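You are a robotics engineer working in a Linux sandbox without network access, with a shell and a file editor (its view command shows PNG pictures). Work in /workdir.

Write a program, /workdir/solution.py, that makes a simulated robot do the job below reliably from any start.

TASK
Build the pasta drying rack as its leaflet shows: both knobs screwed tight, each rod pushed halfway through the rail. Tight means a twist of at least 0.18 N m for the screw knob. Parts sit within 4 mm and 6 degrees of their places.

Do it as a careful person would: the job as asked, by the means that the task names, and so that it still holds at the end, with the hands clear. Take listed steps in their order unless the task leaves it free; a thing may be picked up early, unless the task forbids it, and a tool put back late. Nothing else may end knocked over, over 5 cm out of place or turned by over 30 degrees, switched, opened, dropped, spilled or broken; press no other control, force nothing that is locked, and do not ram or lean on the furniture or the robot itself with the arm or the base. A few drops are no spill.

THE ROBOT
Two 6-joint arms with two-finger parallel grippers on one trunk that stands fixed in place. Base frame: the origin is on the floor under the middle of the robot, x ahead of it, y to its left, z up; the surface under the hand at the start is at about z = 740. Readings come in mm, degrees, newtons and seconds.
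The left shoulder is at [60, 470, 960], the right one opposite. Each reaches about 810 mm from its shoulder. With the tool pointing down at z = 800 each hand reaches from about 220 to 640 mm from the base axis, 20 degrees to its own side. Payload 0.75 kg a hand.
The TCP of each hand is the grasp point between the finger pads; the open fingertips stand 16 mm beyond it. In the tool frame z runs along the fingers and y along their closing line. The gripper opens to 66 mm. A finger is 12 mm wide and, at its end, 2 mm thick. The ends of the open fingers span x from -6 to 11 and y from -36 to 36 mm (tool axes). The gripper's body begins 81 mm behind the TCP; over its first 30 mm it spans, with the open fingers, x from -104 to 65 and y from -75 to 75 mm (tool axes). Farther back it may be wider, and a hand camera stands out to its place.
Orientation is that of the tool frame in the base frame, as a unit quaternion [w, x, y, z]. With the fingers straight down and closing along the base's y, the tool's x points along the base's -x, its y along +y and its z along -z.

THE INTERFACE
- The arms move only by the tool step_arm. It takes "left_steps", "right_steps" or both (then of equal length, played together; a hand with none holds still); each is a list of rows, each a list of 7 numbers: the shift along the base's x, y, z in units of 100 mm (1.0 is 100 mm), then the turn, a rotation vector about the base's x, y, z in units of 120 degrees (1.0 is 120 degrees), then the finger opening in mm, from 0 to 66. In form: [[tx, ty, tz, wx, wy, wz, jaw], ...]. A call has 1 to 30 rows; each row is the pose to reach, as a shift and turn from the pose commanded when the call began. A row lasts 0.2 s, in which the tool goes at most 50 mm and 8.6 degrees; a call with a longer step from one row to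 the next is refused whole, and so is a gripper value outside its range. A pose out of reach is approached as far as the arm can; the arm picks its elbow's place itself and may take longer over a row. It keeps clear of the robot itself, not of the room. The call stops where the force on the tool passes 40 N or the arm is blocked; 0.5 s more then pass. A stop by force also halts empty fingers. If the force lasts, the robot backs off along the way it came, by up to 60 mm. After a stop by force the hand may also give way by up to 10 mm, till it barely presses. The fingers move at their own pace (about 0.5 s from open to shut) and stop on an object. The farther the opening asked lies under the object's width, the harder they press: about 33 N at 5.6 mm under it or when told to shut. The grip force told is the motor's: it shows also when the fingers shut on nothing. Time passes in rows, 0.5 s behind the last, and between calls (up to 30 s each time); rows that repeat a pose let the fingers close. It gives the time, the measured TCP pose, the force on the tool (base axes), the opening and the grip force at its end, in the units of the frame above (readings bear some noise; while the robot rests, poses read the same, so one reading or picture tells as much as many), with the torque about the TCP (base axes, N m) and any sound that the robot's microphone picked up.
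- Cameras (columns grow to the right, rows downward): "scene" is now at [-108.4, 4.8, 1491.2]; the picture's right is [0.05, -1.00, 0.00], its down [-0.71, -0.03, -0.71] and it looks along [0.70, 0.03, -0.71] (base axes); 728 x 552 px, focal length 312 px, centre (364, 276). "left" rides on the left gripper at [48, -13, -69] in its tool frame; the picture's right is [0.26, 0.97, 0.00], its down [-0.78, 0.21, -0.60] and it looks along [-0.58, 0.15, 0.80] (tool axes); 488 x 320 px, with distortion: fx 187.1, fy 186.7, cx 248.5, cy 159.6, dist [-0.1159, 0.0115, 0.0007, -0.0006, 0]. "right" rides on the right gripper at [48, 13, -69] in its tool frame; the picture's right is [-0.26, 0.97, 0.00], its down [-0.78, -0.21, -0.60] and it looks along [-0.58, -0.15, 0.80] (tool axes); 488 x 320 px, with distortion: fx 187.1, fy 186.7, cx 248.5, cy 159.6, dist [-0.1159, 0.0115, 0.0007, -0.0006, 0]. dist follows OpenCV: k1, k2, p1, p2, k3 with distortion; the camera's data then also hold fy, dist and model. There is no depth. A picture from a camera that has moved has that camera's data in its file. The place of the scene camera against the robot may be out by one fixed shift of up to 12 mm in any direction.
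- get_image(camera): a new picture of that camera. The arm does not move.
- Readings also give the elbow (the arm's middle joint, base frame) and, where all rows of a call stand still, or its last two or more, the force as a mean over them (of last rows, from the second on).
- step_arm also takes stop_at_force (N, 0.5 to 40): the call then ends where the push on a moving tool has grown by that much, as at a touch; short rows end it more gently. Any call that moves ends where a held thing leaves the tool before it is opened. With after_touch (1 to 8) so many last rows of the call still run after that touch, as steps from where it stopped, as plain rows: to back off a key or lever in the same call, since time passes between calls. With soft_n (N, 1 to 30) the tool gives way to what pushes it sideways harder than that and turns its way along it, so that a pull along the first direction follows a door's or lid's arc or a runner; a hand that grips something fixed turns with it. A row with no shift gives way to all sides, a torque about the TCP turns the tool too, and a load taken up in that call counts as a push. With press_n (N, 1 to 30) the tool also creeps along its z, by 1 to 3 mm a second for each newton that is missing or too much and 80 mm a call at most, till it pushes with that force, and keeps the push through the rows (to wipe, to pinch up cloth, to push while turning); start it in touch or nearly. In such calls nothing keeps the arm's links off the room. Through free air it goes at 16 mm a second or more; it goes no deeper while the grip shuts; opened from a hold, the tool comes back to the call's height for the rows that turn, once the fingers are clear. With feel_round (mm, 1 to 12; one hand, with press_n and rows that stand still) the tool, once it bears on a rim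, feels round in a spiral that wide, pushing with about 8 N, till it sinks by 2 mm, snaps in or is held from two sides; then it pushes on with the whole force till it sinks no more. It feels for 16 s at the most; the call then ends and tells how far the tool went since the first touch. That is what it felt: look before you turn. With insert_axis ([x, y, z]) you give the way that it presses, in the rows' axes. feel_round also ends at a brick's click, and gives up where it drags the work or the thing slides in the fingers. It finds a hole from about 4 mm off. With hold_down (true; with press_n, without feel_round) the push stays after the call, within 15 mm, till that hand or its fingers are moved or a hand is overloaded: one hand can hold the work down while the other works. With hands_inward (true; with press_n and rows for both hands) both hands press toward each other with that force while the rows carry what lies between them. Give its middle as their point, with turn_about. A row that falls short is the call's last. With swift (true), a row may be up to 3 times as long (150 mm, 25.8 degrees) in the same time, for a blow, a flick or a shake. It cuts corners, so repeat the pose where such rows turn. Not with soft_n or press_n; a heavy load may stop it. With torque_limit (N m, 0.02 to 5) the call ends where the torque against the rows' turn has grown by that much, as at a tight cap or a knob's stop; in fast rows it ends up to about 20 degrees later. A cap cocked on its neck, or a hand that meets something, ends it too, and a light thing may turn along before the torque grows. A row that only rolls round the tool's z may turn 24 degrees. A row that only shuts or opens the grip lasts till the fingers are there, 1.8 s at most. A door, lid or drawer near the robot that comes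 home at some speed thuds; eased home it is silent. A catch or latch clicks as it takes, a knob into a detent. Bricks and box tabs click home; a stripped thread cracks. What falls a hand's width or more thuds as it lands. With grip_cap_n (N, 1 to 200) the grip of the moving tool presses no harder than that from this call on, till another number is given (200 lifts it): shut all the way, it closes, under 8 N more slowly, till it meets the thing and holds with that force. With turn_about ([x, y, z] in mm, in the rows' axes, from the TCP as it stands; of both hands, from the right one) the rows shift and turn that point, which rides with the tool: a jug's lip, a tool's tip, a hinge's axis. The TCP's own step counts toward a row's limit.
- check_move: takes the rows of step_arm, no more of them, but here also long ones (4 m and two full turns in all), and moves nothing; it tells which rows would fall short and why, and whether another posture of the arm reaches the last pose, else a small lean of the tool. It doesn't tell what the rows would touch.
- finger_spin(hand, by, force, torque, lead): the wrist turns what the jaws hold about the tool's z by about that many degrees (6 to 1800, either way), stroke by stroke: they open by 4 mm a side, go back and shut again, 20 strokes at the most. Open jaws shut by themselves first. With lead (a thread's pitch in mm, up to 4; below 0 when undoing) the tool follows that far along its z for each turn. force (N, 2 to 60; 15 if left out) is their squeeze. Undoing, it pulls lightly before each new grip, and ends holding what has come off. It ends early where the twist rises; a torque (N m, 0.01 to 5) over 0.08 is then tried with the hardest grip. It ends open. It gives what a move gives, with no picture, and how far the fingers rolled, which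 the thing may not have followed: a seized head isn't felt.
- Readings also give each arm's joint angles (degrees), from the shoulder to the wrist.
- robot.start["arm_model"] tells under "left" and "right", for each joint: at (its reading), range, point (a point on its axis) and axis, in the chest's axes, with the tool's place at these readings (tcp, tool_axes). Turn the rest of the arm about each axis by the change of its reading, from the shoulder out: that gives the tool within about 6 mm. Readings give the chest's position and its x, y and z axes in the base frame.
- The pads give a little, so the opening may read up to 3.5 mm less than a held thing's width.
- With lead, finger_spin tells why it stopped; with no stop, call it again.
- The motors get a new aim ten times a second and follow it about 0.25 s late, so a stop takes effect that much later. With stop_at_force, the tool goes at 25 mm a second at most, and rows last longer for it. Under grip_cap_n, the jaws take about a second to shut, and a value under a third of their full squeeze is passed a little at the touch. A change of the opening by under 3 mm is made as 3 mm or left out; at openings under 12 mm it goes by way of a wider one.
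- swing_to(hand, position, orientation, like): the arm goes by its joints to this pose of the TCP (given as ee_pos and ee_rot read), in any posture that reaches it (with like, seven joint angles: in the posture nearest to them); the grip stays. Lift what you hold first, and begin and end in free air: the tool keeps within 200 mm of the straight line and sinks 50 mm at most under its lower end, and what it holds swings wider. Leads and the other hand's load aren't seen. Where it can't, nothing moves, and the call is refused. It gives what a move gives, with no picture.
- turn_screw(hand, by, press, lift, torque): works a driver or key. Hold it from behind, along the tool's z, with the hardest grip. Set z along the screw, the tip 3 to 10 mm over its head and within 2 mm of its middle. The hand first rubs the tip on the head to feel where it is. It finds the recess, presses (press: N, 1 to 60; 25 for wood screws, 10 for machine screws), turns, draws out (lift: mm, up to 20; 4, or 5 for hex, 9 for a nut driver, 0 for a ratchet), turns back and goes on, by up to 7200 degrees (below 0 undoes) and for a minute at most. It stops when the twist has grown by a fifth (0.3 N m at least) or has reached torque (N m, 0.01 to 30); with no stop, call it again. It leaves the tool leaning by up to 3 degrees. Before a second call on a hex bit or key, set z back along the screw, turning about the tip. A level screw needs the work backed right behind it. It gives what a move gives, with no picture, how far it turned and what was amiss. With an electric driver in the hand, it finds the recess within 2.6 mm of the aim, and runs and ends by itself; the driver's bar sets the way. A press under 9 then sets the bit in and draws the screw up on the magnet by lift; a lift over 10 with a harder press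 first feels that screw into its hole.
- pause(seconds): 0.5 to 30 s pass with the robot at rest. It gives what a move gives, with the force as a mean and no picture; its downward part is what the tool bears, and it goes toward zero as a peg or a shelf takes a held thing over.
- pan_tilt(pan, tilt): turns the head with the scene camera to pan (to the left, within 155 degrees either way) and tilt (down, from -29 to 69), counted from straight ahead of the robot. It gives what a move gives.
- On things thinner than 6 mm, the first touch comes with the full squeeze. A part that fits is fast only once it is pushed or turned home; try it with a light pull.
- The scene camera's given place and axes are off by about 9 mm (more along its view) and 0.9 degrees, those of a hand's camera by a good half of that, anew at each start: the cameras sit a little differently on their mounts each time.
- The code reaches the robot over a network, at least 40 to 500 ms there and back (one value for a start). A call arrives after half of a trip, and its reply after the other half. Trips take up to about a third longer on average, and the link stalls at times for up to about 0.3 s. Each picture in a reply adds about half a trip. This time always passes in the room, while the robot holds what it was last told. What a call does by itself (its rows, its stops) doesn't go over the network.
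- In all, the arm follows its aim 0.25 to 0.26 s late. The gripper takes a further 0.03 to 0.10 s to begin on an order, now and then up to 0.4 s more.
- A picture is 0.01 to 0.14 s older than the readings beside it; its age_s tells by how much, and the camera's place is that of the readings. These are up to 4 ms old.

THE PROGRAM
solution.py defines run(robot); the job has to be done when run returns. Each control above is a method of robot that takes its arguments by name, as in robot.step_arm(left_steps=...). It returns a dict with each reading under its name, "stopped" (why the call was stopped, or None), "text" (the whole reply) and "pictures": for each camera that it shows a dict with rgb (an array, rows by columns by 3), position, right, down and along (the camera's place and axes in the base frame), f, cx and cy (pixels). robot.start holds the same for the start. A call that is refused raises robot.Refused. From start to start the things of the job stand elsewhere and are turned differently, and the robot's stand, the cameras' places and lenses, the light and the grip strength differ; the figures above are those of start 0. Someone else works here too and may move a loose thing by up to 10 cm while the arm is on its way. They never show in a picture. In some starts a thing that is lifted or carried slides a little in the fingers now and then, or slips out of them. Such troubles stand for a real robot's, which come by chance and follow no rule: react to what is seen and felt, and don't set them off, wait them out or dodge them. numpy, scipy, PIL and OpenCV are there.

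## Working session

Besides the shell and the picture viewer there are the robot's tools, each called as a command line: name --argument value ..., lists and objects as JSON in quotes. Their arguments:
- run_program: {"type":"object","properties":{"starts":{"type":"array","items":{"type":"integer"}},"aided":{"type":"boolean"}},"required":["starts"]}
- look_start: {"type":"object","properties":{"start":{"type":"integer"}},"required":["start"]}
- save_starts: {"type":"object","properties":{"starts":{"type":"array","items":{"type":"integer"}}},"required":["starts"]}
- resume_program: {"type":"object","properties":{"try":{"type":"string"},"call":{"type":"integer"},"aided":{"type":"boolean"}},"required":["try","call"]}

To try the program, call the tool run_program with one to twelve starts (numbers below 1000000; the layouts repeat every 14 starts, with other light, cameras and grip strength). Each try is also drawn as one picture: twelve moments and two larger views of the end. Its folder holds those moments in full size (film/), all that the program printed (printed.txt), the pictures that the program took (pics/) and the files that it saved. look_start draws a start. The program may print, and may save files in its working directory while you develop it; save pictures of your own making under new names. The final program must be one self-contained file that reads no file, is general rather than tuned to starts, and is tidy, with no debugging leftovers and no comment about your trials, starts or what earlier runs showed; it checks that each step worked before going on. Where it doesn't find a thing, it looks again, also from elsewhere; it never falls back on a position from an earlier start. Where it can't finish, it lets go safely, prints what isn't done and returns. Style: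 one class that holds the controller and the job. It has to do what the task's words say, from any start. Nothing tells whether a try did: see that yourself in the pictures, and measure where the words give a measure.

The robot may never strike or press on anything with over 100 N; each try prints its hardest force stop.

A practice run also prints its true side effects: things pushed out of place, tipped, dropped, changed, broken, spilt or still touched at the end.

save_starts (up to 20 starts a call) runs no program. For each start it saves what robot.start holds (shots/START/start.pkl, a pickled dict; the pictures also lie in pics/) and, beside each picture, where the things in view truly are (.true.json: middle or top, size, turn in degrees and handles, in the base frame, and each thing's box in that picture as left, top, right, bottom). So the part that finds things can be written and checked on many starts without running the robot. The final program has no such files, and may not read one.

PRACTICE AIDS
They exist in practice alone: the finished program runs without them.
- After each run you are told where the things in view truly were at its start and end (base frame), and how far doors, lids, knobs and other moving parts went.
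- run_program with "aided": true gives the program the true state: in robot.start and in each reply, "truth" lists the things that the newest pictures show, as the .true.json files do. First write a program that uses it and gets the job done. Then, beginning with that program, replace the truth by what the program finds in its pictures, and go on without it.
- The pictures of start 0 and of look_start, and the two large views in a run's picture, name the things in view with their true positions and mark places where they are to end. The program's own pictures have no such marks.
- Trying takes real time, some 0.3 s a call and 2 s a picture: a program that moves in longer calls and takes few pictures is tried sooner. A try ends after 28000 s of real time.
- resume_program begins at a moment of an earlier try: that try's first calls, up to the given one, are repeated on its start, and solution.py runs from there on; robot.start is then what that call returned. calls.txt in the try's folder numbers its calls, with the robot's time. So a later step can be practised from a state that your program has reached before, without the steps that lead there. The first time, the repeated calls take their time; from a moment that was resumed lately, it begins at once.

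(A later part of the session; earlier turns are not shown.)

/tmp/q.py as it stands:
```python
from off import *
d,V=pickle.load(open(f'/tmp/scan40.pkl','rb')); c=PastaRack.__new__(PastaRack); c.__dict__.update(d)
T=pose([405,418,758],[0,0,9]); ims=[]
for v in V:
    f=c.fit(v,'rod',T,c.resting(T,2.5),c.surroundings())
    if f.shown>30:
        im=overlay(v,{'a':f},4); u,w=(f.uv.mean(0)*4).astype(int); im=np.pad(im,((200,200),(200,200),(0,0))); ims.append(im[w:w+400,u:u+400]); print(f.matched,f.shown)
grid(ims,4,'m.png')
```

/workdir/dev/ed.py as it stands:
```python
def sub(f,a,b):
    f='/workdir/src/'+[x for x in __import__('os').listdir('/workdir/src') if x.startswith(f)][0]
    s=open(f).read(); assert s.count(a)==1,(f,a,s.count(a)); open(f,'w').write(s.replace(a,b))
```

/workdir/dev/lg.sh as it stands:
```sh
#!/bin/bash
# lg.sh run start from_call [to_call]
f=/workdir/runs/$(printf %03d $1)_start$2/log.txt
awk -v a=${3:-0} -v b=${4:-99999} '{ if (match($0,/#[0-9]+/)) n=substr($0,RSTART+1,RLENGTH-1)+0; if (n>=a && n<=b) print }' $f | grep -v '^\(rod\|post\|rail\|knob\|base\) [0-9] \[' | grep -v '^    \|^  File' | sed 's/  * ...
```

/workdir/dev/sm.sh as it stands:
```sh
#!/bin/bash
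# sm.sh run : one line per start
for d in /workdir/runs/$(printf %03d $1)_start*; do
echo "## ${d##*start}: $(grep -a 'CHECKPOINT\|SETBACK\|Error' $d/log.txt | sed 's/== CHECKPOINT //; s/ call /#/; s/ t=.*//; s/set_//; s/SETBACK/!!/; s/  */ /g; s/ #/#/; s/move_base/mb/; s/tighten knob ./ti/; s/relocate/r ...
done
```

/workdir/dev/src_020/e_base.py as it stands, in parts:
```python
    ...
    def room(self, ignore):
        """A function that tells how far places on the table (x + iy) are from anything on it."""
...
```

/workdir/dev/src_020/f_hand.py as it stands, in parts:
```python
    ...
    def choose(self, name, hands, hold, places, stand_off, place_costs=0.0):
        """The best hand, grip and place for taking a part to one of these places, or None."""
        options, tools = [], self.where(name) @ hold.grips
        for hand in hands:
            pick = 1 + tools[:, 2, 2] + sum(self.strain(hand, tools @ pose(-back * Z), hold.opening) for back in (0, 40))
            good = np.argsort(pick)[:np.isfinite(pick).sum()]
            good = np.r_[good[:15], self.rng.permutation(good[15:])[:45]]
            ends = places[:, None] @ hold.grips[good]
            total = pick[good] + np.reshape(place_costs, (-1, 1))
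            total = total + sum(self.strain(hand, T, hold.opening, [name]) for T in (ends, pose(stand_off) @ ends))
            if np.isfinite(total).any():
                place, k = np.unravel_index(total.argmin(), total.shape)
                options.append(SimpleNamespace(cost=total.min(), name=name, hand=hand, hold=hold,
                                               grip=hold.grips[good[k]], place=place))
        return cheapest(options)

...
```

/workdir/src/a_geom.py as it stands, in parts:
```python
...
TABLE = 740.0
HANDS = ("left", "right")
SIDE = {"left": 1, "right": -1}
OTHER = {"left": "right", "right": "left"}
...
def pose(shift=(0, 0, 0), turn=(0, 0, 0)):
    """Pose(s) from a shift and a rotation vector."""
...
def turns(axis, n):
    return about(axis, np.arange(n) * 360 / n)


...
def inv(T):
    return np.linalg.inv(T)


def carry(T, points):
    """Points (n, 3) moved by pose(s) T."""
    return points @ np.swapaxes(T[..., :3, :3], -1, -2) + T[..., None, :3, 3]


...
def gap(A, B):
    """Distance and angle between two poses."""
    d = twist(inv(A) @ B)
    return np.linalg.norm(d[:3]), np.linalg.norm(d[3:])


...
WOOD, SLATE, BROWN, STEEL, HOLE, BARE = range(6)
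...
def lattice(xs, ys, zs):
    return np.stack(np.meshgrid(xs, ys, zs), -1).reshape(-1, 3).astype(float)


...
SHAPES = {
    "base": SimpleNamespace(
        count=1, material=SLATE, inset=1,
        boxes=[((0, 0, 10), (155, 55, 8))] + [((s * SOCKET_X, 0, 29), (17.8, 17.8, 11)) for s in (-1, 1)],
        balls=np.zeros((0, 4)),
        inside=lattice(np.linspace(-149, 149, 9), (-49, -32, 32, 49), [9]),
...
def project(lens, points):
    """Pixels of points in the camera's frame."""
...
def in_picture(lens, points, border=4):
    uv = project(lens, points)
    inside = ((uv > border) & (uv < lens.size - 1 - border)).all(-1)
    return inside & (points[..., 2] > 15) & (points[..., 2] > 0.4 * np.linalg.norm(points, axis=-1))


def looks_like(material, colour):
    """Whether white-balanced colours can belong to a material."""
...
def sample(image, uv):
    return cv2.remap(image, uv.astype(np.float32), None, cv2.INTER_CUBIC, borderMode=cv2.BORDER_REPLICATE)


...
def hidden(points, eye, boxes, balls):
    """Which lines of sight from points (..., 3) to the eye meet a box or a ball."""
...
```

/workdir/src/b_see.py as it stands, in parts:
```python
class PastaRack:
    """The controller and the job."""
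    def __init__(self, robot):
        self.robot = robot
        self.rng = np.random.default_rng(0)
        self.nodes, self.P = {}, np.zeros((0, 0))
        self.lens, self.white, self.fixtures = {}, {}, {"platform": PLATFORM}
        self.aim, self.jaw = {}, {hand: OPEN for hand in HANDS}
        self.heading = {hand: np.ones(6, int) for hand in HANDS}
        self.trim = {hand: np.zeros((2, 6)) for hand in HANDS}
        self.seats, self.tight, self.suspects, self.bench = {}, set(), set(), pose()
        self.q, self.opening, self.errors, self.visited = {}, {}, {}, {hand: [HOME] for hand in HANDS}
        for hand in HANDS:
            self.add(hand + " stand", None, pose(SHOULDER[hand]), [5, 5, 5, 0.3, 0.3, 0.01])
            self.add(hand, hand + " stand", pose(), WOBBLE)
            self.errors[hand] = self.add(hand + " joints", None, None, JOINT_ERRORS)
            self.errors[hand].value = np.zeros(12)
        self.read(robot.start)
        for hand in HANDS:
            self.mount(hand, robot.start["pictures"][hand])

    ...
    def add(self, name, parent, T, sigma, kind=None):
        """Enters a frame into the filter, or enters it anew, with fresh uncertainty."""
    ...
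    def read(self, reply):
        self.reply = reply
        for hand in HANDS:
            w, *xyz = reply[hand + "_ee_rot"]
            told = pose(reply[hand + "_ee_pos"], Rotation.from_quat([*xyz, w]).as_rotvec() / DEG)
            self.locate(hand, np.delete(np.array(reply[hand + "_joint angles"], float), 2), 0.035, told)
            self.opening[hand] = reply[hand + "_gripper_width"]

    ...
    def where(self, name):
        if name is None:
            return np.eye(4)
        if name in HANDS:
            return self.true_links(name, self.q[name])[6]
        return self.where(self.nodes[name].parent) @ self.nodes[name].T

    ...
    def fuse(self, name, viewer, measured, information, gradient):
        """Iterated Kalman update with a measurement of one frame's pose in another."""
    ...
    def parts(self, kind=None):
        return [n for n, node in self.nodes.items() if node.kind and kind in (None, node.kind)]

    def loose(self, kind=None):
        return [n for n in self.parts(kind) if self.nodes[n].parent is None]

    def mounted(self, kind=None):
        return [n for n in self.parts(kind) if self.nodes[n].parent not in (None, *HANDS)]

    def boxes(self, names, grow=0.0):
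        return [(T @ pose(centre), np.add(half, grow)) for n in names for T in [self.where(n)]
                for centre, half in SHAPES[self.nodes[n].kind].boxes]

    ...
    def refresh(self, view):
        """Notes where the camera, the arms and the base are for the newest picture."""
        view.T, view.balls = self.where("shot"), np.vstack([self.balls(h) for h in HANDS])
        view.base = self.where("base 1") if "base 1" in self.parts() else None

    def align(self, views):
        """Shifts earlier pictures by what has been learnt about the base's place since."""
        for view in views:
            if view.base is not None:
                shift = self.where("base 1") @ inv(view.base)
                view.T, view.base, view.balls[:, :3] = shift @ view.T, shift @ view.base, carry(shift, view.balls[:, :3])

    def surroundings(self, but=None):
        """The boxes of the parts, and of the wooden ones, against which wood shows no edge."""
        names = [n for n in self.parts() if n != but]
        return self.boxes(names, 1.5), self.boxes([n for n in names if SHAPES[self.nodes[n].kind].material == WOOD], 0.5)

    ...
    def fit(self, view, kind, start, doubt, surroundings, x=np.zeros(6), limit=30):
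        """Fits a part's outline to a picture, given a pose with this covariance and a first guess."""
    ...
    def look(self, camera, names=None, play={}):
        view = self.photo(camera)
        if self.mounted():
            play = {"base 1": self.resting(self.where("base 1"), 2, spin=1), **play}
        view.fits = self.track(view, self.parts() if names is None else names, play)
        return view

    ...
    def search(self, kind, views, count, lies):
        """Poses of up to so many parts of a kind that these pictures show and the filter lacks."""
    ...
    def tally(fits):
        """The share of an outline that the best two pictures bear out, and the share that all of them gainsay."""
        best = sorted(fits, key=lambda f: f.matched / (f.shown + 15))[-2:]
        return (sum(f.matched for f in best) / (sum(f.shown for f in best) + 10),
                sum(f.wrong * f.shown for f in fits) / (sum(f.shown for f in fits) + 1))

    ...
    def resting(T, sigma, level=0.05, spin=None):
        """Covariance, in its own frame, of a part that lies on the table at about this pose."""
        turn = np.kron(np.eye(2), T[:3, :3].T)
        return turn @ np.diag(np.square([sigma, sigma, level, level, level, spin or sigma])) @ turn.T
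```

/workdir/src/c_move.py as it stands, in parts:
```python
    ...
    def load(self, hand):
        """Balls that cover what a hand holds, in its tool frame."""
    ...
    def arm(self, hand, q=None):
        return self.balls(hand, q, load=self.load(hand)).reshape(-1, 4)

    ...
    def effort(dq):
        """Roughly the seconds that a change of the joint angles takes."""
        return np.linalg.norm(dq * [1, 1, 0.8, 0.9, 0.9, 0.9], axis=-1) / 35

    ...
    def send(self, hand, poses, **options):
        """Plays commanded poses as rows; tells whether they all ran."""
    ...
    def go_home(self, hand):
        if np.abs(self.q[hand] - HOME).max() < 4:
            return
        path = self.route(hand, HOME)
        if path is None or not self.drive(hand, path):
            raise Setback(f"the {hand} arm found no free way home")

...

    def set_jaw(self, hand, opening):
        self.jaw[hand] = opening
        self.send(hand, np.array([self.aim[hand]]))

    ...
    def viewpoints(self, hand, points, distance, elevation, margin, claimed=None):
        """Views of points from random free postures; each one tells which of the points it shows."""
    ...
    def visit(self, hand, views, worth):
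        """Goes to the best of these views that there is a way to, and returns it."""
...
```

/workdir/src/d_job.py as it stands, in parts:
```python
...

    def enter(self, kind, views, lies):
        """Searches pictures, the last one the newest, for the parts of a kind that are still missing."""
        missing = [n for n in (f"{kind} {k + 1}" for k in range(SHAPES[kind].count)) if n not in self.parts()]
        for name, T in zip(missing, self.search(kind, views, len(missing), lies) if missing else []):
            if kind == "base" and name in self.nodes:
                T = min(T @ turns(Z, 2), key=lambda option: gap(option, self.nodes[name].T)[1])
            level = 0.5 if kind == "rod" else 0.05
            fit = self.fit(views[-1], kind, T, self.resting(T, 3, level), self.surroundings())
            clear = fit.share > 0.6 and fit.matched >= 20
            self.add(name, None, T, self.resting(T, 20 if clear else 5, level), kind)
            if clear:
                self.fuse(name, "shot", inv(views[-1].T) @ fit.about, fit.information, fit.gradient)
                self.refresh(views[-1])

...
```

View /workdir/dev/m.png

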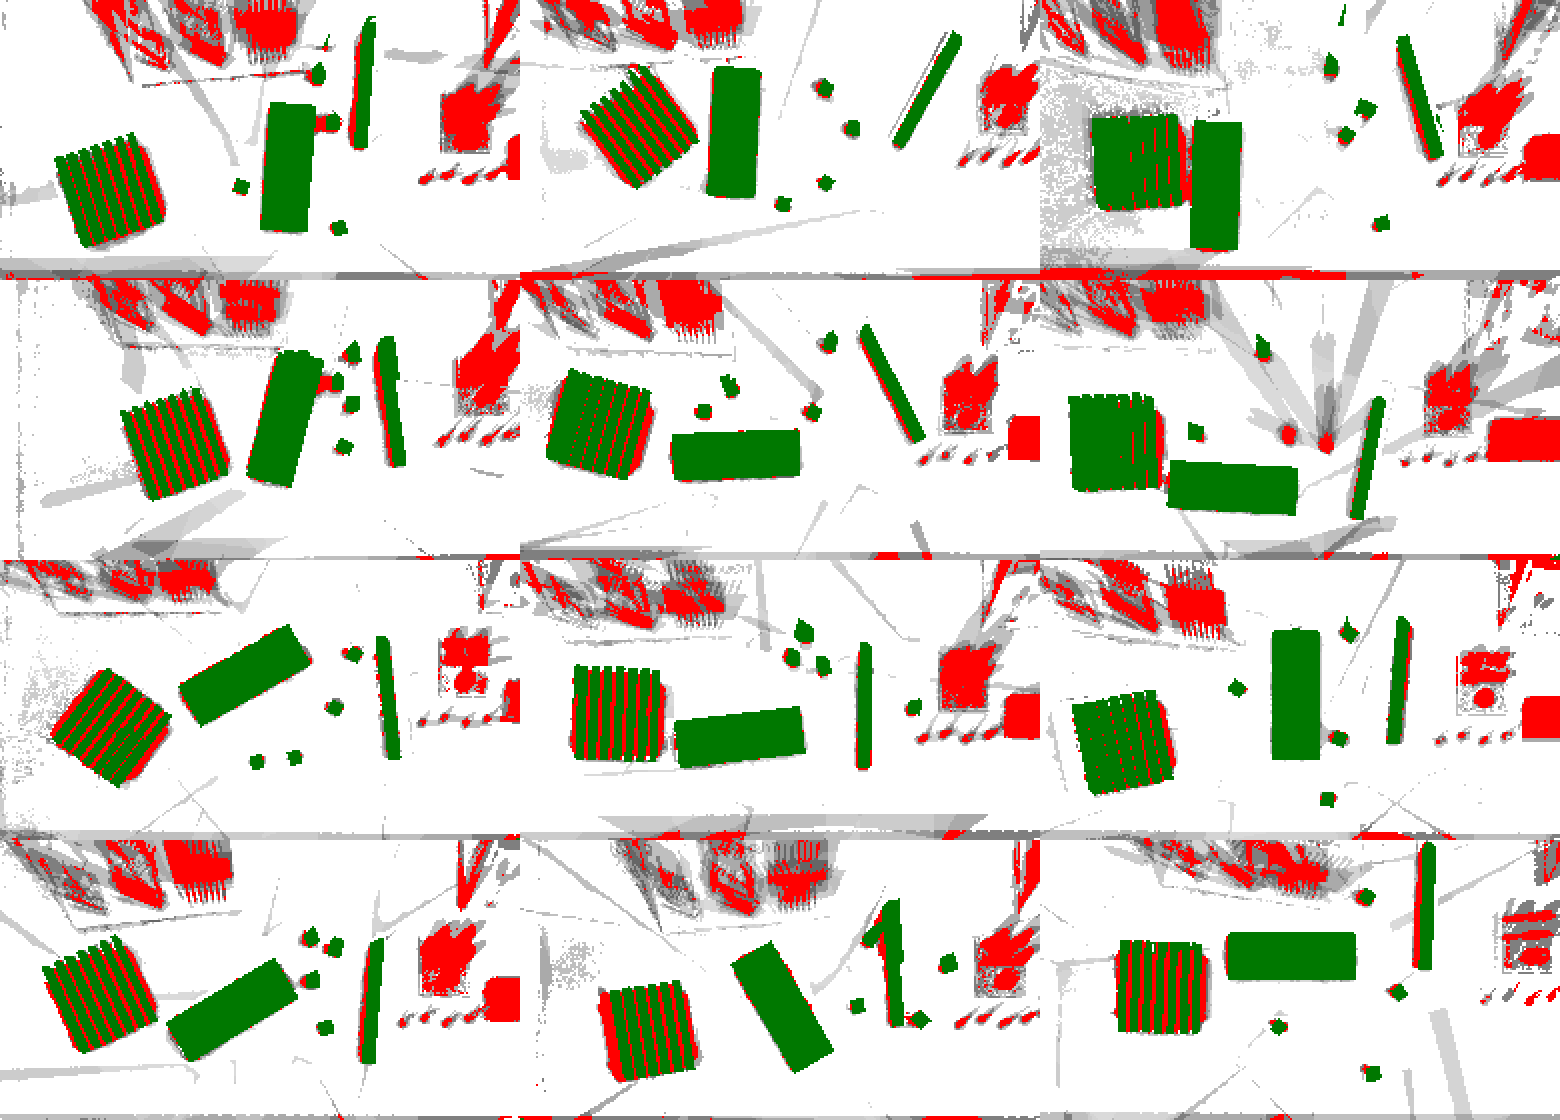

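```bash
cd /workdir/dev; cp /tmp/q.py q.py; python3 q.py; echo $PYTHONPATH
```

```text
55 96
56 96
57 95
72 96
```

View /workdir/dev/m.png

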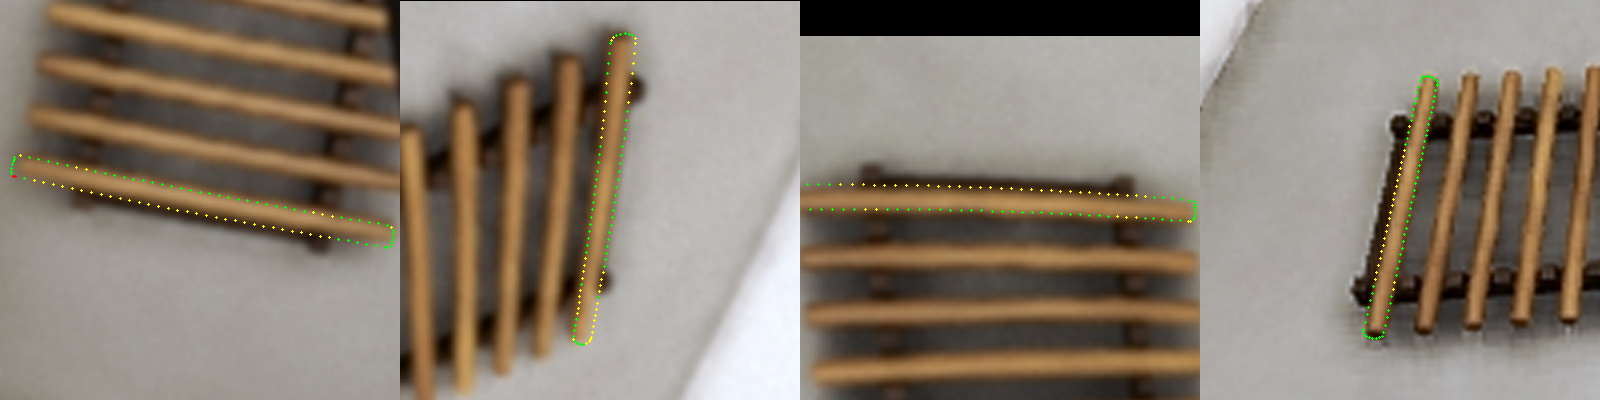

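```bash
cd /workdir/dev; cat > q.py <<'EOF'
from off import *
import sys
out={}
for st in range(30,42):
    d,V=pickle.load(open(f'/tmp/scan{st}.pkl','rb')); c=PastaRack.__new__(PastaRack); c.__dict__.update(d)
    if st==35: continue
    if st==40: c.add('rod 7',None,pose([405,418,758],[0,0,9]),[1]*6,'rod')
    r=[]
    for n in c.parts():
        k=c.nodes[n].kind; T=c.where(n); F=[c.fit(v,k,T,c.resting(T,2.5),c.surroundings(n)) for v in V]
        out.setdefault(k,[]).append((c.tally(F)[0],sum(f.matched for f in F)/sum(f.shown for f in F),np.std(np.concatenate([f.miss[f.good] for f in F if f.shown]))))
for k,v in out.items(): print(k,np.mean(v,0).round(3).tolist(),np.sort(np.array(v)[:,0])[:5])
EOF
python3 q.py; python3 - <<'EOF'
from ed import sub
sub('a','wood_in, wood_out = looks_like(WOOD, inner), looks_like(WOOD, outer)','wood_in, wood_out = looks_like(WOOD, inner), looks_like(WOOD, outer) & (outer[..., 0] > 0.5 * inner[..., 0])')
EOF
python3 q.py
```

```text
base [0.956, 0.953, 0.182] [0.92 0.94 0.95 0.96 0.96]
rod [0.887, 0.77, 0.272] [0.63 0.75 0.76 0.76 0.8 ]
rail [0.957, 0.98, 0.269] [0.91 0.95 0.96 0.96 0.96]
post [0.942, 0.958, 0.191] [0.91 0.91 0.93 0.94 0.94]
knob [0.833, 0.854, 0.232] [0.79 0.79 0.8  0.81 0.81]
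base [0.956, 0.953, 0.182] [0.92 0.94 0.95 0.96 0.96]
rod [0.941, 0.881, 0.266] [0.91 0.92 0.92 0.92 0.92]
rail [0.957, 0.98, 0.269] [0.91 0.95 0.96 0.96 0.96]
post [0.943, 0.96, 0.191] [0.91 0.92 0.93 0.94 0.94]
knob [0.833, 0.854, 0.232] [0.79 0.79 0.8  0.81 0.81]
```

```bash
cd /workdir; dev/sm.sh 20 | cut -c1-900
```

```text
## 15: survey#5 mb#34 mb#48 mb#63 mb#77 post#77 post#119 reloc post 1#119 post#138 rail#175 knob#222 ti#254 knob#322 reloc knob 1#322 knob#342 ti#374 rod#432 rod#480 rod#540 rod#578 rod#636 rod#684 rod#752 reloc rod 1#752 rod#770 verify#878 end#891  t=1465.8
## 16: survey#5 mb#34 reloc knob 2#34 mb#52 mb#66 !! the base 1 is not where it was recover#70 mb#91 mb#104 mb#117 post#117 post#149 rail#180 knob#212 ti#243 knob#297 ti#328 rod#388 rod#448 rod#496 rod#554 rod#594 rod#665 rod#712 verify#751 reseat rod 4#761 verify#779 end#792  t=1055.4
## 17: survey#5 mb#33 reloc knob 1#33 mb#51 mb#64 mb#78 mb#93 post#93 post#146 rail#177 knob#230 ti#262 knob#314 reloc knob 2#314 knob#337 ti#371 rod#434 rod#489 !! the rod 2 has shifted in the fingers recover#526 !! the left arm found no free way recover#532 !! the left arm found no free way recover#536 !! the left arm found no free way recover#541 !! the left arm found no free way recover#545 !! the left arm found no free way recover#549 !! the left arm found no free way recover#553 !! the left arm found no free way recover#557 !! the left arm found no free way recover#561 !! the left arm found no free way recover#565 !! the left arm found no free way recover#569 mb#604 post#604 !! the post 2 is not where it was recover#606 post#623 !! the left arm found no free way recover#625 post#642 !! the post 1 is not where it was recover#644 post#662 !! the post 1 is not where it was recover#664
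## 19: survey#5 mb#34 mb#51 mb#65 mb#81 mb#95 post#95 !! the post 2 is not where it was recover#97 post#115 !! the post 2 is not where it was recover#117 post#135 !! the post 2 is not where it was recover#137 post#154 !! the post 2 is not where it was recover#156 post#174 !! the post 2 is not where it was recover#176 post#193 !! the post 2 is not where it was recover#195 post#212 !! the post 2 is not where it was recover#214 post#231 !! the post 2 is not where it was recover#233 post#250 !! the post 2 is not where it was recover#252 post#269 !! the post 2 is not where it was recover#271 post#288 !! the post 2 is not where it was recover#290 post#307 !! the post 2 is not where it was recover#309 post#326 !! the post 2 is not where it was recover#328 post#346 !! the post 2 is not where it was recover#348 post#365 !! the post 2 is not where it was recover#367 post#384 !! the post 2 is not w
## 22: survey#5 mb#34 reloc knob 1#34 mb#52 reloc knob 2#52 mb#72 mb#88 mb#102 mb#115 mb#128 post#128 post#212 rail#255 knob#297 ti#332 knob#388 !! the knob 2 is not where it was recover#390 knob#407 !! the knob 2 is not where it was recover#409 knob#426 ti#458 rod#515 rod#563 rod#600 rod#645 rod#682 rod#720 rod#782 verify#829 end#842  t=1067.1
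## 23: survey#5 mb#33 mb#46 !! the base 1 is not where it was recover#50 mb#71 mb#85 mb#98 post#98 reloc post 1#98 post#116 post#161 reloc post 2#161 post#180 rail#211 knob#243 ti#275 knob#330 reloc knob 2#330 !! the knob 2 is out of reach recover#330 knob#348 reloc knob 2#348 !! the knob 2 is out of reach recover#348 knob#364 reloc knob 2#364 !! the knob 2 is out of reach recover#364 knob#380 reloc knob 2#380 !! the knob 2 is out of reach recover#380 knob#396 reloc knob 2#396 !! the knob 2 is out of reach recover#396 knob#413 reloc knob 2#413 !! the knob 2 is out of reach recover#413 knob#430 reloc knob 2#430 !! the knob 2 is out of reach recover#430 knob#446 reloc knob 2#446 !! the knob 2 is out of reach recover#446 knob#463 reloc knob 2#463 !! the knob 2 is out of reach recover#463 knob#479 reloc knob 2#479 !! the knob 2 is out of reach recover#479 knob#495 reloc knob 2#495 !! the kno
## 26: survey#5 mb#34 mb#47 !! the base 1 is not where it was recover#51 mb#72 mb#85 mb#98 post#98 post#132 rail#163 knob#196 ti#228 knob#285 ti#318 rod#374 rod#438 rod#476 rod#524 rod#568 rod#615 rod#652 reloc rod 6#652 rod#670 !! the left arm found no free way recover#685 rod#710 verify#747 !! not seen on the rack: post 2 recover#757 verify#774 end#786  t=1114.5
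## 27: survey#5 mb#33 mb#46 !! the base 1 is not where it was recover#50 mb#70 mb#85 mb#99 post#99 !! the post 2 is not where it was recover#101 post#118 post#152 reloc post 2#152 post#170 rail#202 knob#235 !! the knob 2 is not where it was recover#238 !! the left arm found no free way home recover#239 knob#257 !! the knob 2 is not where it was recover#259 knob#276 !! the knob 2 is not where it was recover#278 knob#295 !! the knob 2 is not where it was recover#297 knob#314 !! the knob 2 is not where it was recover#316 knob#336 !! the knob 2 is not where it was recover#338 knob#355 !! the knob 2 is not where it was recover#357 knob#377 !! the knob 2 is not where it was recover#379 knob#399 !! the knob 2 is not where it was recover#401 knob#422 !! the knob 2 is not where it was recover#424 knob#444 !! the knob 2 is not where it was recover#446 knob#466 !! the knob 2 is not where it was rec
```

```bash
cd /workdir; dev/lg.sh 20 17 489 560 | cut -c1-210 | sed 's/ dq \[[^]]*\]//; s/dcam \[[^]]*\]//' ; grep -a "offset" runs/020_start17/log.txt | tail -30 | cut -c1-150
```

```text
 #489 look right  base1:70/72(1.1mm,0.3d) rail1:36/66M(1.1mm,0.3d) post1:26/26 post2:59/63(1.6mm,0.3d) rod1:33/39(2.3mm,0.7d)
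 final [-2.3 -0.2 -1 -0.2 -0.1 0.5]
== CHECKPOINT set_rod call 489 t=714.5
 #490 drive left t=719.4 (4.9) at [566.1 266.7 841.1] err [-3.8 -0.9 -3.7] F [2.4, -1.4, 2.8] w 66.0 
 #491 look left  rod2:92/94
 #492 drive left t=721.1 (1.7) at [568.3 269.9 793.1] err [-4.8 -0.2 -3.9] F [-1.1, -0.3, 3.1] w 21.8 
 #493 look left  rod2:80/82
 #494 drive left t=722.6 (1.5) at [572.3 271.5 780.1] err [-1.9 0.6 -0.9] F [-9.3, 3.3, 3.2] w 21.8 
 #495 drive left t=723.7 (1.1) at [572.7 271.4 780.2] err [-1.5 0.6 -0.9] F [-5.6, 1.8, 1.3] w 21.8 
 #496 drive left t=724.8 (1.1) at [572.7 271.5 780.1] err [-1.5 0.7 -1] F [-4.4, 1.7, 2.8] w 21.8 
 #497 drive left t=725.8 (1.0) at [574.2 271 781.9] err [0 0.2 0.9] F [-10.4, 4.3, 1.0] w 21.8 
 #498 drive left t=727.2 (1.4) at [576 271.5 764.8] err [0.8 -0.1 -0.3] F [-9.5, 2.9, 2.9] w 21.8 
 #500 drive left t=729.8 (1.5) at [580.1 269.9 786.2] err [3.5 -1.4 6.9] F [5.7, -2.7, -4.8] w 10.6 
 #501 drive left t=731.4 (1.6) at [581.7 270.3 823.7] err [1.6 0.3 2.5] F [-0.4, -1.0, -4.4] w 10.6 
 #502 look left  rod2:21/21(1.4mm,1.6d)
 #503 drive left t=737.1 (5.7) at [152.7 31.1 925.7] err [1.1 3.5 -1.7] F [0.6, -1.3, 3.4] w 10.6 
 #504 look left  rail1:11/11 rod2:20/20(1.3mm,0.8d)
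 #505 drive right t=739.3 (2.2) at [310.1 -141.8 980.6] err [0.5 1.4 -0.8] F [-5.8, -1.6, 1.1] w 52.3 
 #506 drive left t=740.5 (1.2) at [166.1 24.4 928.4] err [0.7 -0.3 1.5] F [-1.1, 8.0, -1.4] w 10.6 
 #507 look left  rail1:11/11 rod2:20/20
 #508 look right  base1:55/55 rail1:31/57 post1:26/26 post2:15/16 rod2:45/50
 offset [137.1 0.4 2.2 -0.1 0.6 0] sd [0.43, 0.77, 0.7, 0.62, 0.33, 0.2]
 #509 drive left t=742.5 (2.0) at [175.5 22.1 927.6] err [0.1 -0.5 1.3] F [-1.3, 5.2, 0.1] w 10.6 
 #510 look left  rod2:19/20
 #511 look right  base1:55/55 rail1:32/59 post1:15/15 post2:12/14 rod2:44/54
 offset [127.7 0.4 0.9 -0.2 -0.2 0.1] sd [0.43, 0.71, 0.64, 0.62, 0.28, 0.19]
 #512 drive left t=745.0 (2.5) at [185.8 17.1 926.7] err [-1.3 -3.1 0.5] F [-1.8, 3.0, 2.1] w 10.6 
 #513 look left  rod2:20/21M(1.7mm,1.5d)
 #514 look right  base1:53/55(3.1mm,0.0d) rail1:28/48M(3.2mm,0.1d) post1:15/15(3.0mm,0.1d) post2:16/18(3.2mm,0.1d) rod2:40/49(1.9mm,1.6d)
 offset [120 2.3 -0.5 0.3 -0.2 1] sd [2.56, 1.05, 0.68, 1.17, 0.32, 0.28]
 #515 drive left t=747.5 (2.5) at [212.2 14.8 926] err [-0.6 -0.4 -0.5] F [-2.5, 9.5, -2.1] w 10.6 
 #516 look left  rod2:21/21
 #517 look right  base1:53/53M(2.9mm,0.1d) rail1:31/54(2.9mm,0.1d) post1:16/16(2.7mm,0.1d) post2:10/15!(3.1mm,0.1d) rod2:38/42
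 offset [90.2 0.2 -0.9 0.3 0.1 0.4] sd [2.57, 0.86, 0.55, 1.17, 0.29, 0.24]
 #518 drive left t=750.6 (3.1) at [255 6.6 925.3] err [1 -0.4 -0.8] F [-4.4, 10.3, -1.5] w 10.6 
 #519 look left  base1:43/43 rod2:20/20
 #520 look right  base1:49/55(1.7mm,0.1d) rail1:30/51M(1.7mm,0.1d) post1:17/17(1.5mm,0.1d) post2:12/17(1.9mm,0.1d) rod2:46/54M(0.9mm,1.2d)
 offset [49.1 0.3 -0.9 -0.1 0.9 -0.1] sd [1.14, 1.27, 0.65, 1.54, 0.51, 0.97]
 #521 drive left t=754.2 (3.6) at [297.3 -6.1 933.9] err [-6.1 -3.6 7.7] F [-12.2, 17.6, 7.2] w 8.6 
 #522 look left  base1:5/28! rod2:14/15M(2.2mm,6.0d)
 #523 look right  base1:50/53M(3.4mm,0.2d) rail1:0/47w44!(3.3mm,0.2d) post2:0/18!(3.4mm,0.2d) rod2:26/53w11(4.4mm,0.1d)
 offset [7.8 6.1 6.9 0.9 -6.3 3.6] sd [0.98, 0.93, 0.55, 1.83, 0.33, 0.32]
 #524 drive left t=756.6 (2.4) at [297.4 -2.5 931] err [-8.9 -2.6 10] F [-2.4, -4.2, 8.3] w 8.4 
 #525 look left  base1:12/28!
 #525 look left  
 #526 look right  base1:51/55 rail1:0/51w47! post2:0/18! rod2:29/50w12!
 #526 look right  rod2:29/50w10!
SETBACK the rod 2 has shifted in the fingers
== CHECKPOINT recover call 526 t=756.6
 #528 drive right t=762.0 (3.2) at [360.1 -413.1 1181.9] err [-1 1 -0.2] F [2.7, 0.7, 0.5] w 66.0 
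 #530 drive left t=768.6 (5.7) at [163.6 34.1 909.8] err [7.3 4.1 -11.7] F [7.3, -12.0, -3.7] w 7.9 
 #531 step_arm TEXT ['stops so far: 1, the hardest at 40 N', 'stopped in row 6 (left hand): the force on the tool passed its limit at 40 N (the readings are from after the stop); the commanded pose is now the m
 #532 drive left t=772.1 (3.5) at [166.8 33.7 952.8] err [-346 -160.9 161.5] F [-3.4, -1.5, 3.0] w 8.9 STOPPED
SETBACK the left arm found no free way
== CHECKPOINT recover call 532 t=772.1
 #535 step_arm TEXT ['stops so far: 2, the hardest at 40 N', 'stopped in row 5 (left hand): the arm was blocked; the commanded pose is now the measured one']
 #536 drive left t=776.9 (3.0) at [196.1 21.6 957.5] err [-65.7 -61.4 166.2] F [-5.8, 4.9, -1.5] w 9.4 STOPPED
SETBACK the left arm found no free way
== CHECKPOINT recover call 536 t=776.9
 #539 drive left t=781.5 (2.9) at [158.8 26.2 929.2] err [2.4 -3.8 7.7] F [2.7, -14.3, 8.1] w 9.4 
 #540 step_arm TEXT ['stops so far: 3, the hardest at 46 N', 'stopped in row 13 (left hand): the force on the tool passed its limit at 46 N (the readings are from after the stop); the commanded pose is now the 
 #541 drive left t=785.9 (4.4) at [200.7 89.8 931.5] err [-59.2 -21.7 140.2] F [-4.8, 12.8, 8.6] w 19.9 STOPPED
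SETBACK the left arm found no free way
== CHECKPOINT recover call 541 t=785.9
 #544 step_arm TEXT ['stops so far: 4, the hardest at 59 N', 'stopped in row 6 (left hand): the force on the tool passed its limit at 59 N (the readings are from after the stop); the commanded pose is now the m
 #545 drive left t=790.4 (2.8) at [210.1 68.4 926] err [-46.5 -13.6 134.7] F [-4.2, 13.5, 8.1] w 18.0 STOPPED
SETBACK the left arm found no free way
== CHECKPOINT recover call 545 t=790.4
 #548 step_arm TEXT ['stops so far: 5, the hardest at 59 N', 'stopped in row 8 (left hand): the force on the tool passed its limit at 40 N (the readings are from after the stop); the commanded pose is now the m
 #549 drive left t=796.1 (4.0) at [170.9 103.8 943.2] err [-284.7 -374 151.9] F [-1.3, -5.7, -4.0] w 7.7 STOPPED
SETBACK the left arm found no free way
== CHECKPOINT recover call 549 t=796.1
 #552 step_arm TEXT ['stops so far: 6, the hardest at 59 N', 'stopped in row 5 (left hand): the force on the tool passed its limit at 40 N (the readings are from after the stop); the commanded pose is now the m
 #553 drive left t=801.2 (3.4) at [147.2 115 953.3] err [-265 -152.8 162] F [1.2, -5.3, -2.4] w 8.4 STOPPED
SETBACK the left arm found no free way
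== CHECKPOINT recover call 553 t=801.2
 #556 step_arm TEXT ['stops so far: 7, the hardest at 59 N', 'stopped in row 8 (left hand): the force on the tool passed its limit at 49 N (the readings are from after the stop); the commanded pose is now the m
 #557 drive left t=806.3 (3.3) at [172.7 97.7 918.5] err [-91.8 -15.7 127.2] F [-4.3, 1.6, 10.6] w 5.8 STOPPED
SETBACK the left arm found no free way
== CHECKPOINT recover call 557 t=806.3
 #560 step_arm TEXT ['stops so far: 8, the hardest at 59 N', 'stopped in row 3 (left hand): the force on the tool passed its limit at 48 N (the readings are from after the stop); the commanded pose is now the m
   offset [-1.3  0.1 41.2  0.1  0.  -0.1] sd [0.43, 0.47, 0.33, 0.61, 0.11, 0.13]
   offset [-0.4 -1.4 35.6 -0.5  0.   0.1] sd [0.49, 0.58, 0.39, 0.82, 0.14, 0.19]
   offset [ 1.  -0.8 52.8 -0.  -0.2 -0.4] sd [0.5, 0.61, 0.34, 0.67, 0.12, 0.18]
   offset [-0.3  0.9 37.4  0.1  0.4  0.2] sd [0.42, 0.49, 0.32, 0.59, 0.11, 0.13]
   offset [-1.4 -0.5 22.7  0.   0.4  0.1] sd [0.38, 0.44, 0.3, 0.55, 0.1, 0.11]
   offset [ 0.2 -0.5  0.6 -0.2 -0.4  0. ] sd [0.36, 0.4, 0.31, 0.52, 0.1, 0.11]
   offset [-0.2  2.1 21.   0.4  0.4 -0.3] sd [0.71, 0.53, 0.57, 1.12, 1.07, 1.41]
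   offset [-0.6 -1.5  9.9 -0.3 -0.3 -0. ] sd [0.45, 0.37, 0.43, 0.5, 0.7, 1.4]
   offset [-0.7 -1.1 -0.6 -0.5 -0.6 -0.1] sd [0.4, 0.32, 0.4, 0.45, 0.65, 1.39]
   offset [ 0.1 -0.2 -0.7 -0.4 -0.1  0. ] sd [0.37, 0.29, 0.38, 0.43, 0.62, 1.39]
   offset [ 0.   0.5 20.4  3.7 -0.4  0.3] sd [0.67, 0.46, 0.48, 0.91, 0.96, 1.34]
   offset [ 1.1 -1.9 10.5 -4.5 -1.1  0.1] sd [0.7, 0.5, 0.47, 1.03, 1.2, 1.67]
   offset [-0.2 -1.6  0.3 -0.1  0.   0. ] sd [0.69, 0.38, 0.43, 0.77, 1.13, 1.66]
   offset [ 5.5 -1.4 -0.9 -1.7  1.2 -1. ] sd [1.57, 0.61, 0.46, 1.11, 1.34, 2.06]
   offset [-140.     0.1    0.2   -0.    -0.5   -0. ] sd [0.61, 0.74, 0.85, 0.62, 0.4, 0.2]
   offset [-126.9   -0.9   -2.1   -0.     0.6    0. ] sd [0.44, 0.69, 0.77, 0.62, 0.35, 0.19]
   offset [-121.8   -1.6   -0.6   -0.     0.2   -0.2] sd [0.53, 0.93, 0.74, 0.62, 0.33, 0.22]
   offset [-134.5    0.     0.8   -0.1   -1.     0. ] sd [0.77, 1.27, 1.08, 1.18, 0.73, 0.99]
   offset [-128.     0.1    0.2   -0.1   -0.1   -0.4] sd [0.46, 0.85, 0.81, 1.17, 0.37, 0.25]
   offset [-116.1   -0.6   -0.6    0.2    0.     0.1] sd [0.47, 0.77, 0.74, 1.17, 0.33, 0.21]
   offset [-92.7  -0.   -0.4   0.2   0.2   0.2] sd [0.48, 0.72, 0.64, 1.17, 0.31, 0.2]
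   offset [-49.4   0.5  -1.1   0.1   0.1   0.2] sd [0.51, 0.5, 0.45, 1.17, 0.29, 0.15]
   offset [-1.5 -0.6 -0.3  0.  -1.4  0.4] sd [0.65, 1.2, 0.92, 1.54, 0.8, 0.99]
   offset [-1.4 -0.9 -0.6 -0.1  0.1  0.4] sd [0.48, 0.8, 0.46, 1.53, 0.35, 0.3]
   offset [137.1   0.4   2.2  -0.1   0.6   0. ] sd [0.43, 0.77, 0.7, 0.62, 0.33, 0.2]
   offset [127.7   0.4   0.9  -0.2  -0.2   0.1] sd [0.43, 0.71, 0.64, 0.62, 0.28, 0.19]
   offset [120.    2.3  -0.5   0.3  -0.2   1. ] sd [2.56, 1.05, 0.68, 1.17, 0.32, 0.28]
   offset [90.2  0.2 -0.9  0.3  0.1  0.4] sd [2.57, 0.86, 0.55, 1.17, 0.29, 0.24]
   offset [49.1  0.3 -0.9 -0.1  0.9 -0.1] sd [1.14, 1.27, 0.65, 1.54, 0.51, 0.97]
   offset [ 7.8  6.1  6.9  0.9 -6.3  3.6] sd [0.98, 0.93, 0.55, 1.83, 0.33, 0.32]
```

```bash
cd /workdir/dev; cat > p.py <<'EOF'
from ed import sub
# ---------------- d_job
f='/workdir/src/d_job.py'; s=open(f).read()
i=s.index('    def enter(self, kind, views, lies):')
s=s[:i]+'''    def missing(self, kind):
        return [n for n in (f"{kind} {k + 1}" for k in range(SHAPES[kind].count)) if n not in self.parts()]

    def enter(self, kind, views, lies):
        """Searches pictures, the last one the newest, for the parts of a kind that are still missing."""
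        missing = self.missing(kind)
        for name, T in zip(missing, self.search(kind, views, len(missing), lies) if missing else []):
            if kind == "base" and name in self.nodes:
                T = min(T @ turns(Z, 2), key=lambda option: gap(option, self.nodes[name].T)[1])
            level = 0.5 if kind == "rod" else 0.05
            fit = self.fit(views[-1], kind, T, self.resting(T, 3, level), self.surroundings())
            clear = fit.share > 0.6 and fit.matched >= 20
            self.add(name, None, T, self.resting(T, 20 if clear else 5, level), kind)
            if clear:
                self.fuse(name, "shot", inv(views[-1].T) @ fit.about, fit.information, fit.gradient)
                self.refresh(views[-1])

    def forget(self, names):
        """Gives up what is known of parts, and of what is mounted on them, unless that is the base."""
        for name in names:
            self.forget([n for n in self.mounted() if self.nodes[n].parent == name != "base 1"])
            self.nodes[name].kind = None
            self.tight.discard(name)

    def find(self, views, ways):
        """Searches for missing parts, lying in so many ways, till no more turn up."""
        known = self.parts()
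        for kind, shape in SHAPES.items():
            self.align(views)
            self.enter(kind, views, shape.lies[:ways])
            if kind == "rod":
                self.place_rest()
        if self.parts() != known:
            self.find(views, ways)

    def fence(self):
        """Shuts off the room beside and behind the parts, where the wall and the leaflets stand."""
        points = np.vstack([[[500, 480, 0]]] + [carry(self.where(n), SHAPES[self.nodes[n].kind].inside) for n in self.parts()])
        self.fixtures["wall"] = (pose((400, points[:, 1].max() + 290, 1200)), np.array([900, 200, 500]))
        for y in (-500, 500):
            far = points[points[:, 1] * y > -25000, 0].max(initial=600)
            self.fixtures[f"back {y}"] = (pose((far + 255, y, TABLE)), np.array([200, 500, 290]))

    def place_rest(self):
        """Enters the rest that rods lie on, as wide as it may be on either side of them."""
        rods = np.array([T for n in self.loose("rod") for T in [self.where(n)] if T[2, 3] > TABLE + 12])
        if len(rods):
            yaw = np.angle(((rods[:, 0, 0] + 1j * rods[:, 1, 0])**2).sum(), deg=True) / 2
            T = pose([*rods[:, :2, 3].mean(0), TABLE], yaw * Z)
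            across = carry(inv(T), rods[:, :3, 3])[:, 1]
            T, half = T @ pose((across.max() + across.min()) / 2 * Y), max(200 - np.ptp(across) / 2, 110)
            self.fixtures["rest"] = (T, np.array([76, half, 2]))
            for s in (-1, 1):
                self.fixtures[f"rest, comb {s}"] = (T @ pose(70 * s * X), np.array([7, half, 18]))

    def note_clutter(self, views):
        """Enters boxes round whatever else these pictures show on the table."""
        self.fixtures = {n: box for n, box in self.fixtures.items() if not n.startswith("clutter")}
        xs, ys = np.arange(240, 800, 5), np.arange(-650, 550, 5)
        cells, shown, bare = lattice(xs, ys, [TABLE + 8]), 0, 0
        for view in views:
            local = carry(inv(view.T), cells)
            shows = in_picture(view.lens, local) & ~hidden(cells, view.T[:3, 3], self.boxes(self.parts(), 4), view.balls)
            colours = sample(view.image, project(view.lens, local).reshape(len(ys), -1, 2)).reshape(-1, 3)
            shown, bare = shown + shows, bare + (shows & looks_like(BARE, colours))
        taken = (bare < 0.4 * shown) & (shown > 2) & (self.room([])(cells @ [1, 1j, 0]) > 25)
        blobs = cv2.findContours(taken.reshape(len(ys), -1).astype(np.uint8), cv2.RETR_EXTERNAL, cv2.CHAIN_APPROX_NONE)[0]
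        for k, blob in enumerate(blobs):
            if len(blob) > 3:
                centre, size, yaw = cv2.minAreaRect(blob * 5)
                self.fixtures[f"clutter {k}"] = (pose((xs[0] + centre[0], ys[0] + centre[1], TABLE), yaw * Z),
                                                 np.r_[np.array(size) / 2 + 6, 45])

    def tour(self, hand, points, distance, stops, ceiling=0):
        """Looks at points and at the base from postures that differ much, which also calibrates the arm.

        The arm stays above a ceiling, under which things may stand that aren't known yet.
        """
        base = [carry(self.where(n), SHAPES["base"].inside) + 15 * Z for n in self.parts("base")]
        views, count, weights = [], len(points), np.ones(len(points))

        def worth(view):
            novelty = min(self.effort(view.q - np.array(self.visited[hand][-6:])).min(), 2.5)
            return (np.average(view.shows[:count], weights=weights) + 0.02 * view.shows[count:].sum()
                    + 0.2 * novelty - 0.03 * view.effort)

        self.go_home(OTHER[hand])
        self.fixtures["unknown"] = (pose((600, 0, TABLE)), np.array([400, 1000, ceiling]))
        for _ in range(stops):
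            view = self.visit(hand, self.viewpoints(hand, np.vstack([points] + base), distance, (40, 90), 35), worth)
            if view:
                weights[view.shows[:count]] *= 0.3
                self.visited[hand].append(view.q)
                views.append(self.look(hand))
        self.go_home(hand)
        del self.fixtures["unknown"]
        return views

    def overview(self):
        """Pictures of the whole table from above whatever may stand on it."""
        views = []
        for hand in HANDS:
            self.look(hand, [])
            table = lattice(np.arange(300, 780, 75), SIDE[hand] * np.arange(-30, 500, 75), [TABLE + 40])
            views += self.tour(hand, table, (360, 500), 3, 250)
        return views + [self.look("scene")]

    def inspect(self, names):
        """Pictures of these parts from near by."""
        views = []
        for hand in HANDS:
            mine = [n for n in names if self.where(n)[1, 3] * SIDE[hand] > 0 or self.nodes[n].parent or n == "base 1"]
            if mine:
                points = np.vstack([carry(self.where(n), SHAPES[self.nodes[n].kind].inside[::3]) + 25 * Z for n in mine])
                views += self.tour(hand, points, (200, 320), min(len(mine) + 1, 3), 190 * bool(self.missing("post")))
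        return views

    def prune(self, views):
        """Forgets the parts that these pictures show not to be where they are thought to be."""
        self.align(views)
        for name in self.parts():
            fits = [view.fits[name] for view in views if name in view.fits]
            share, wrong = self.tally(fits)
            if name in self.mounted():
                gone = (name in self.suspects or wrong > 0.05) and not self.probe(name, views)
            else:
                gone = sum(fit.shown for fit in fits) > 60 and (wrong > 0.12 or share < 0.55)
            if gone:
                self.forget([name])
        for view in views:
            view.fits = {n: fit for n, fit in view.fits.items() if n in self.parts()}
        self.suspects.clear()

    def probe(self, name, views):
        """Searches for a mounted part all along the way into its seat; tells whether it may be there."""
        seat, kind, around = self.seats[name], self.nodes[name].kind, self.surroundings(name)
        lefts = np.arange(-seat.depth if kind == "rod" else -6, seat.depth, 6)
        sigma = np.r_[1.5 + 2 * np.abs(seat.way), 1, 1, 1]
        places = seat.T @ pose(np.outer(-lefts, seat.way))
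        fits = [[self.fit(view, kind, T, np.diag(sigma**2), around) for view in views] for T in self.where(seat.host) @ places]
        best = max(range(len(fits)), key=lambda k: sum(fit.score for fit in fits[k]))
        share, wrong = self.tally(fits[best])
        if share > 0.6 and gap(places[best], self.nodes[name].T)[0] > 5:
            self.add(name, seat.host, places[best], sigma, kind)
            self.inspect([name])
        return share > 0.6 or wrong < 0.12

    def scan(self):
        """Looks over the table with all cameras, forgets parts that are gone and finds missing ones."""
        self.forget(self.suspects.intersection(self.loose()))
        for _ in range(3):
            self.fence()
            for hand in HANDS:
                self.go_home(hand)
            view = self.look("scene", self.parts("base"))
            self.forget([n for n, fit in view.fits.items() if not fit.seen or fit.share < 0.6])
            self.enter("base", [view], SHAPES["base"].lies)
            views = self.overview()
            self.prune(views)
            known = self.parts()
            for ways in (1, 3):
                self.find(views, ways)
            self.fence()
            self.align(views)
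            self.note_clutter(views)
            self.prune(views + self.inspect([n for n in self.parts() if n not in known]))
            if not any(self.missing(kind) for kind in SHAPES):
                return
'''
open(f,'w').write(s)
sub('b','''        if self.mounted():
            play = {"base 1": self.resting(self.where("base 1"), 2, spin=1), **play}
''','''        if self.mounted():
            slides = {n: np.diag([9, 0.04, 0.04, 0, 0.2, 0.2]) for n in self.mounted("rod")}
            play = {"base 1": self.resting(self.where("base 1"), 2, spin=1), **slides, **play}
''')
sub('b','self.seats, self.tight, self.suspects, self.bench = {}, set(), set(), pose()','self.seats, self.tight, self.suspects, self.bench, self.unrest = {}, set(), set(), pose(), 0')
sub('f','''            good = np.argsort(pick)''','''            pick += self.rng.uniform(0, self.unrest, len(pick))
            good = np.argsort(pick)''')
sub('c','''    def set_jaw(self, hand, opening):
        self.jaw[hand] = opening
        self.send(hand, np.array([self.aim[hand]]))''','''    def set_jaw(self, hand, opening, force=200):
        self.jaw[hand] = opening
        self.send(hand, np.array([self.aim[hand]]), grip_cap_n=force)''')
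EOF
python3 p.py; grep -n "def choose" ../src/*.py; grep -an "set_jaw\|grip_cap" ../src/*.py e*.py | cut -c1-150
```

```text
../src/f_hand.py:4:    def choose(self, name, hands, hold, places, stand_off, place_costs=0.0):
../src/c_move.py:186:    def set_jaw(self, hand, opening, force=200):
../src/c_move.py:188:        self.send(hand, np.array([self.aim[hand]]), grip_cap_n=force)
../src/f_hand.py:54:        self.set_jaw(hand, 0)
../src/f_hand.py:97:        self.set_jaw(hand, opening)
../src/g_build.py:149:            self.set_jaw(hand, 0)
../src/g_build.py:164:            self.set_jaw(hand, 44)
e5.py:18:        d.jaw[hand]=0; d.send(hand,d.aim[hand][None],grip_cap_n=10); rd('shut')
e5.py:23:        d.set_jaw(hand,44); rd('open'); 
e6.py:14:    d.jaw[hand]=0; d.send(hand,d.aim[hand][None],grip_cap_n=200); rd('shut')
e6.py:22:    d.set_jaw(hand,44); rd('open'); look()
e7.py:15:        d.set_jaw(hand,0); rd('shut')
e7.py:18:        d.set_jaw(hand,44)
```

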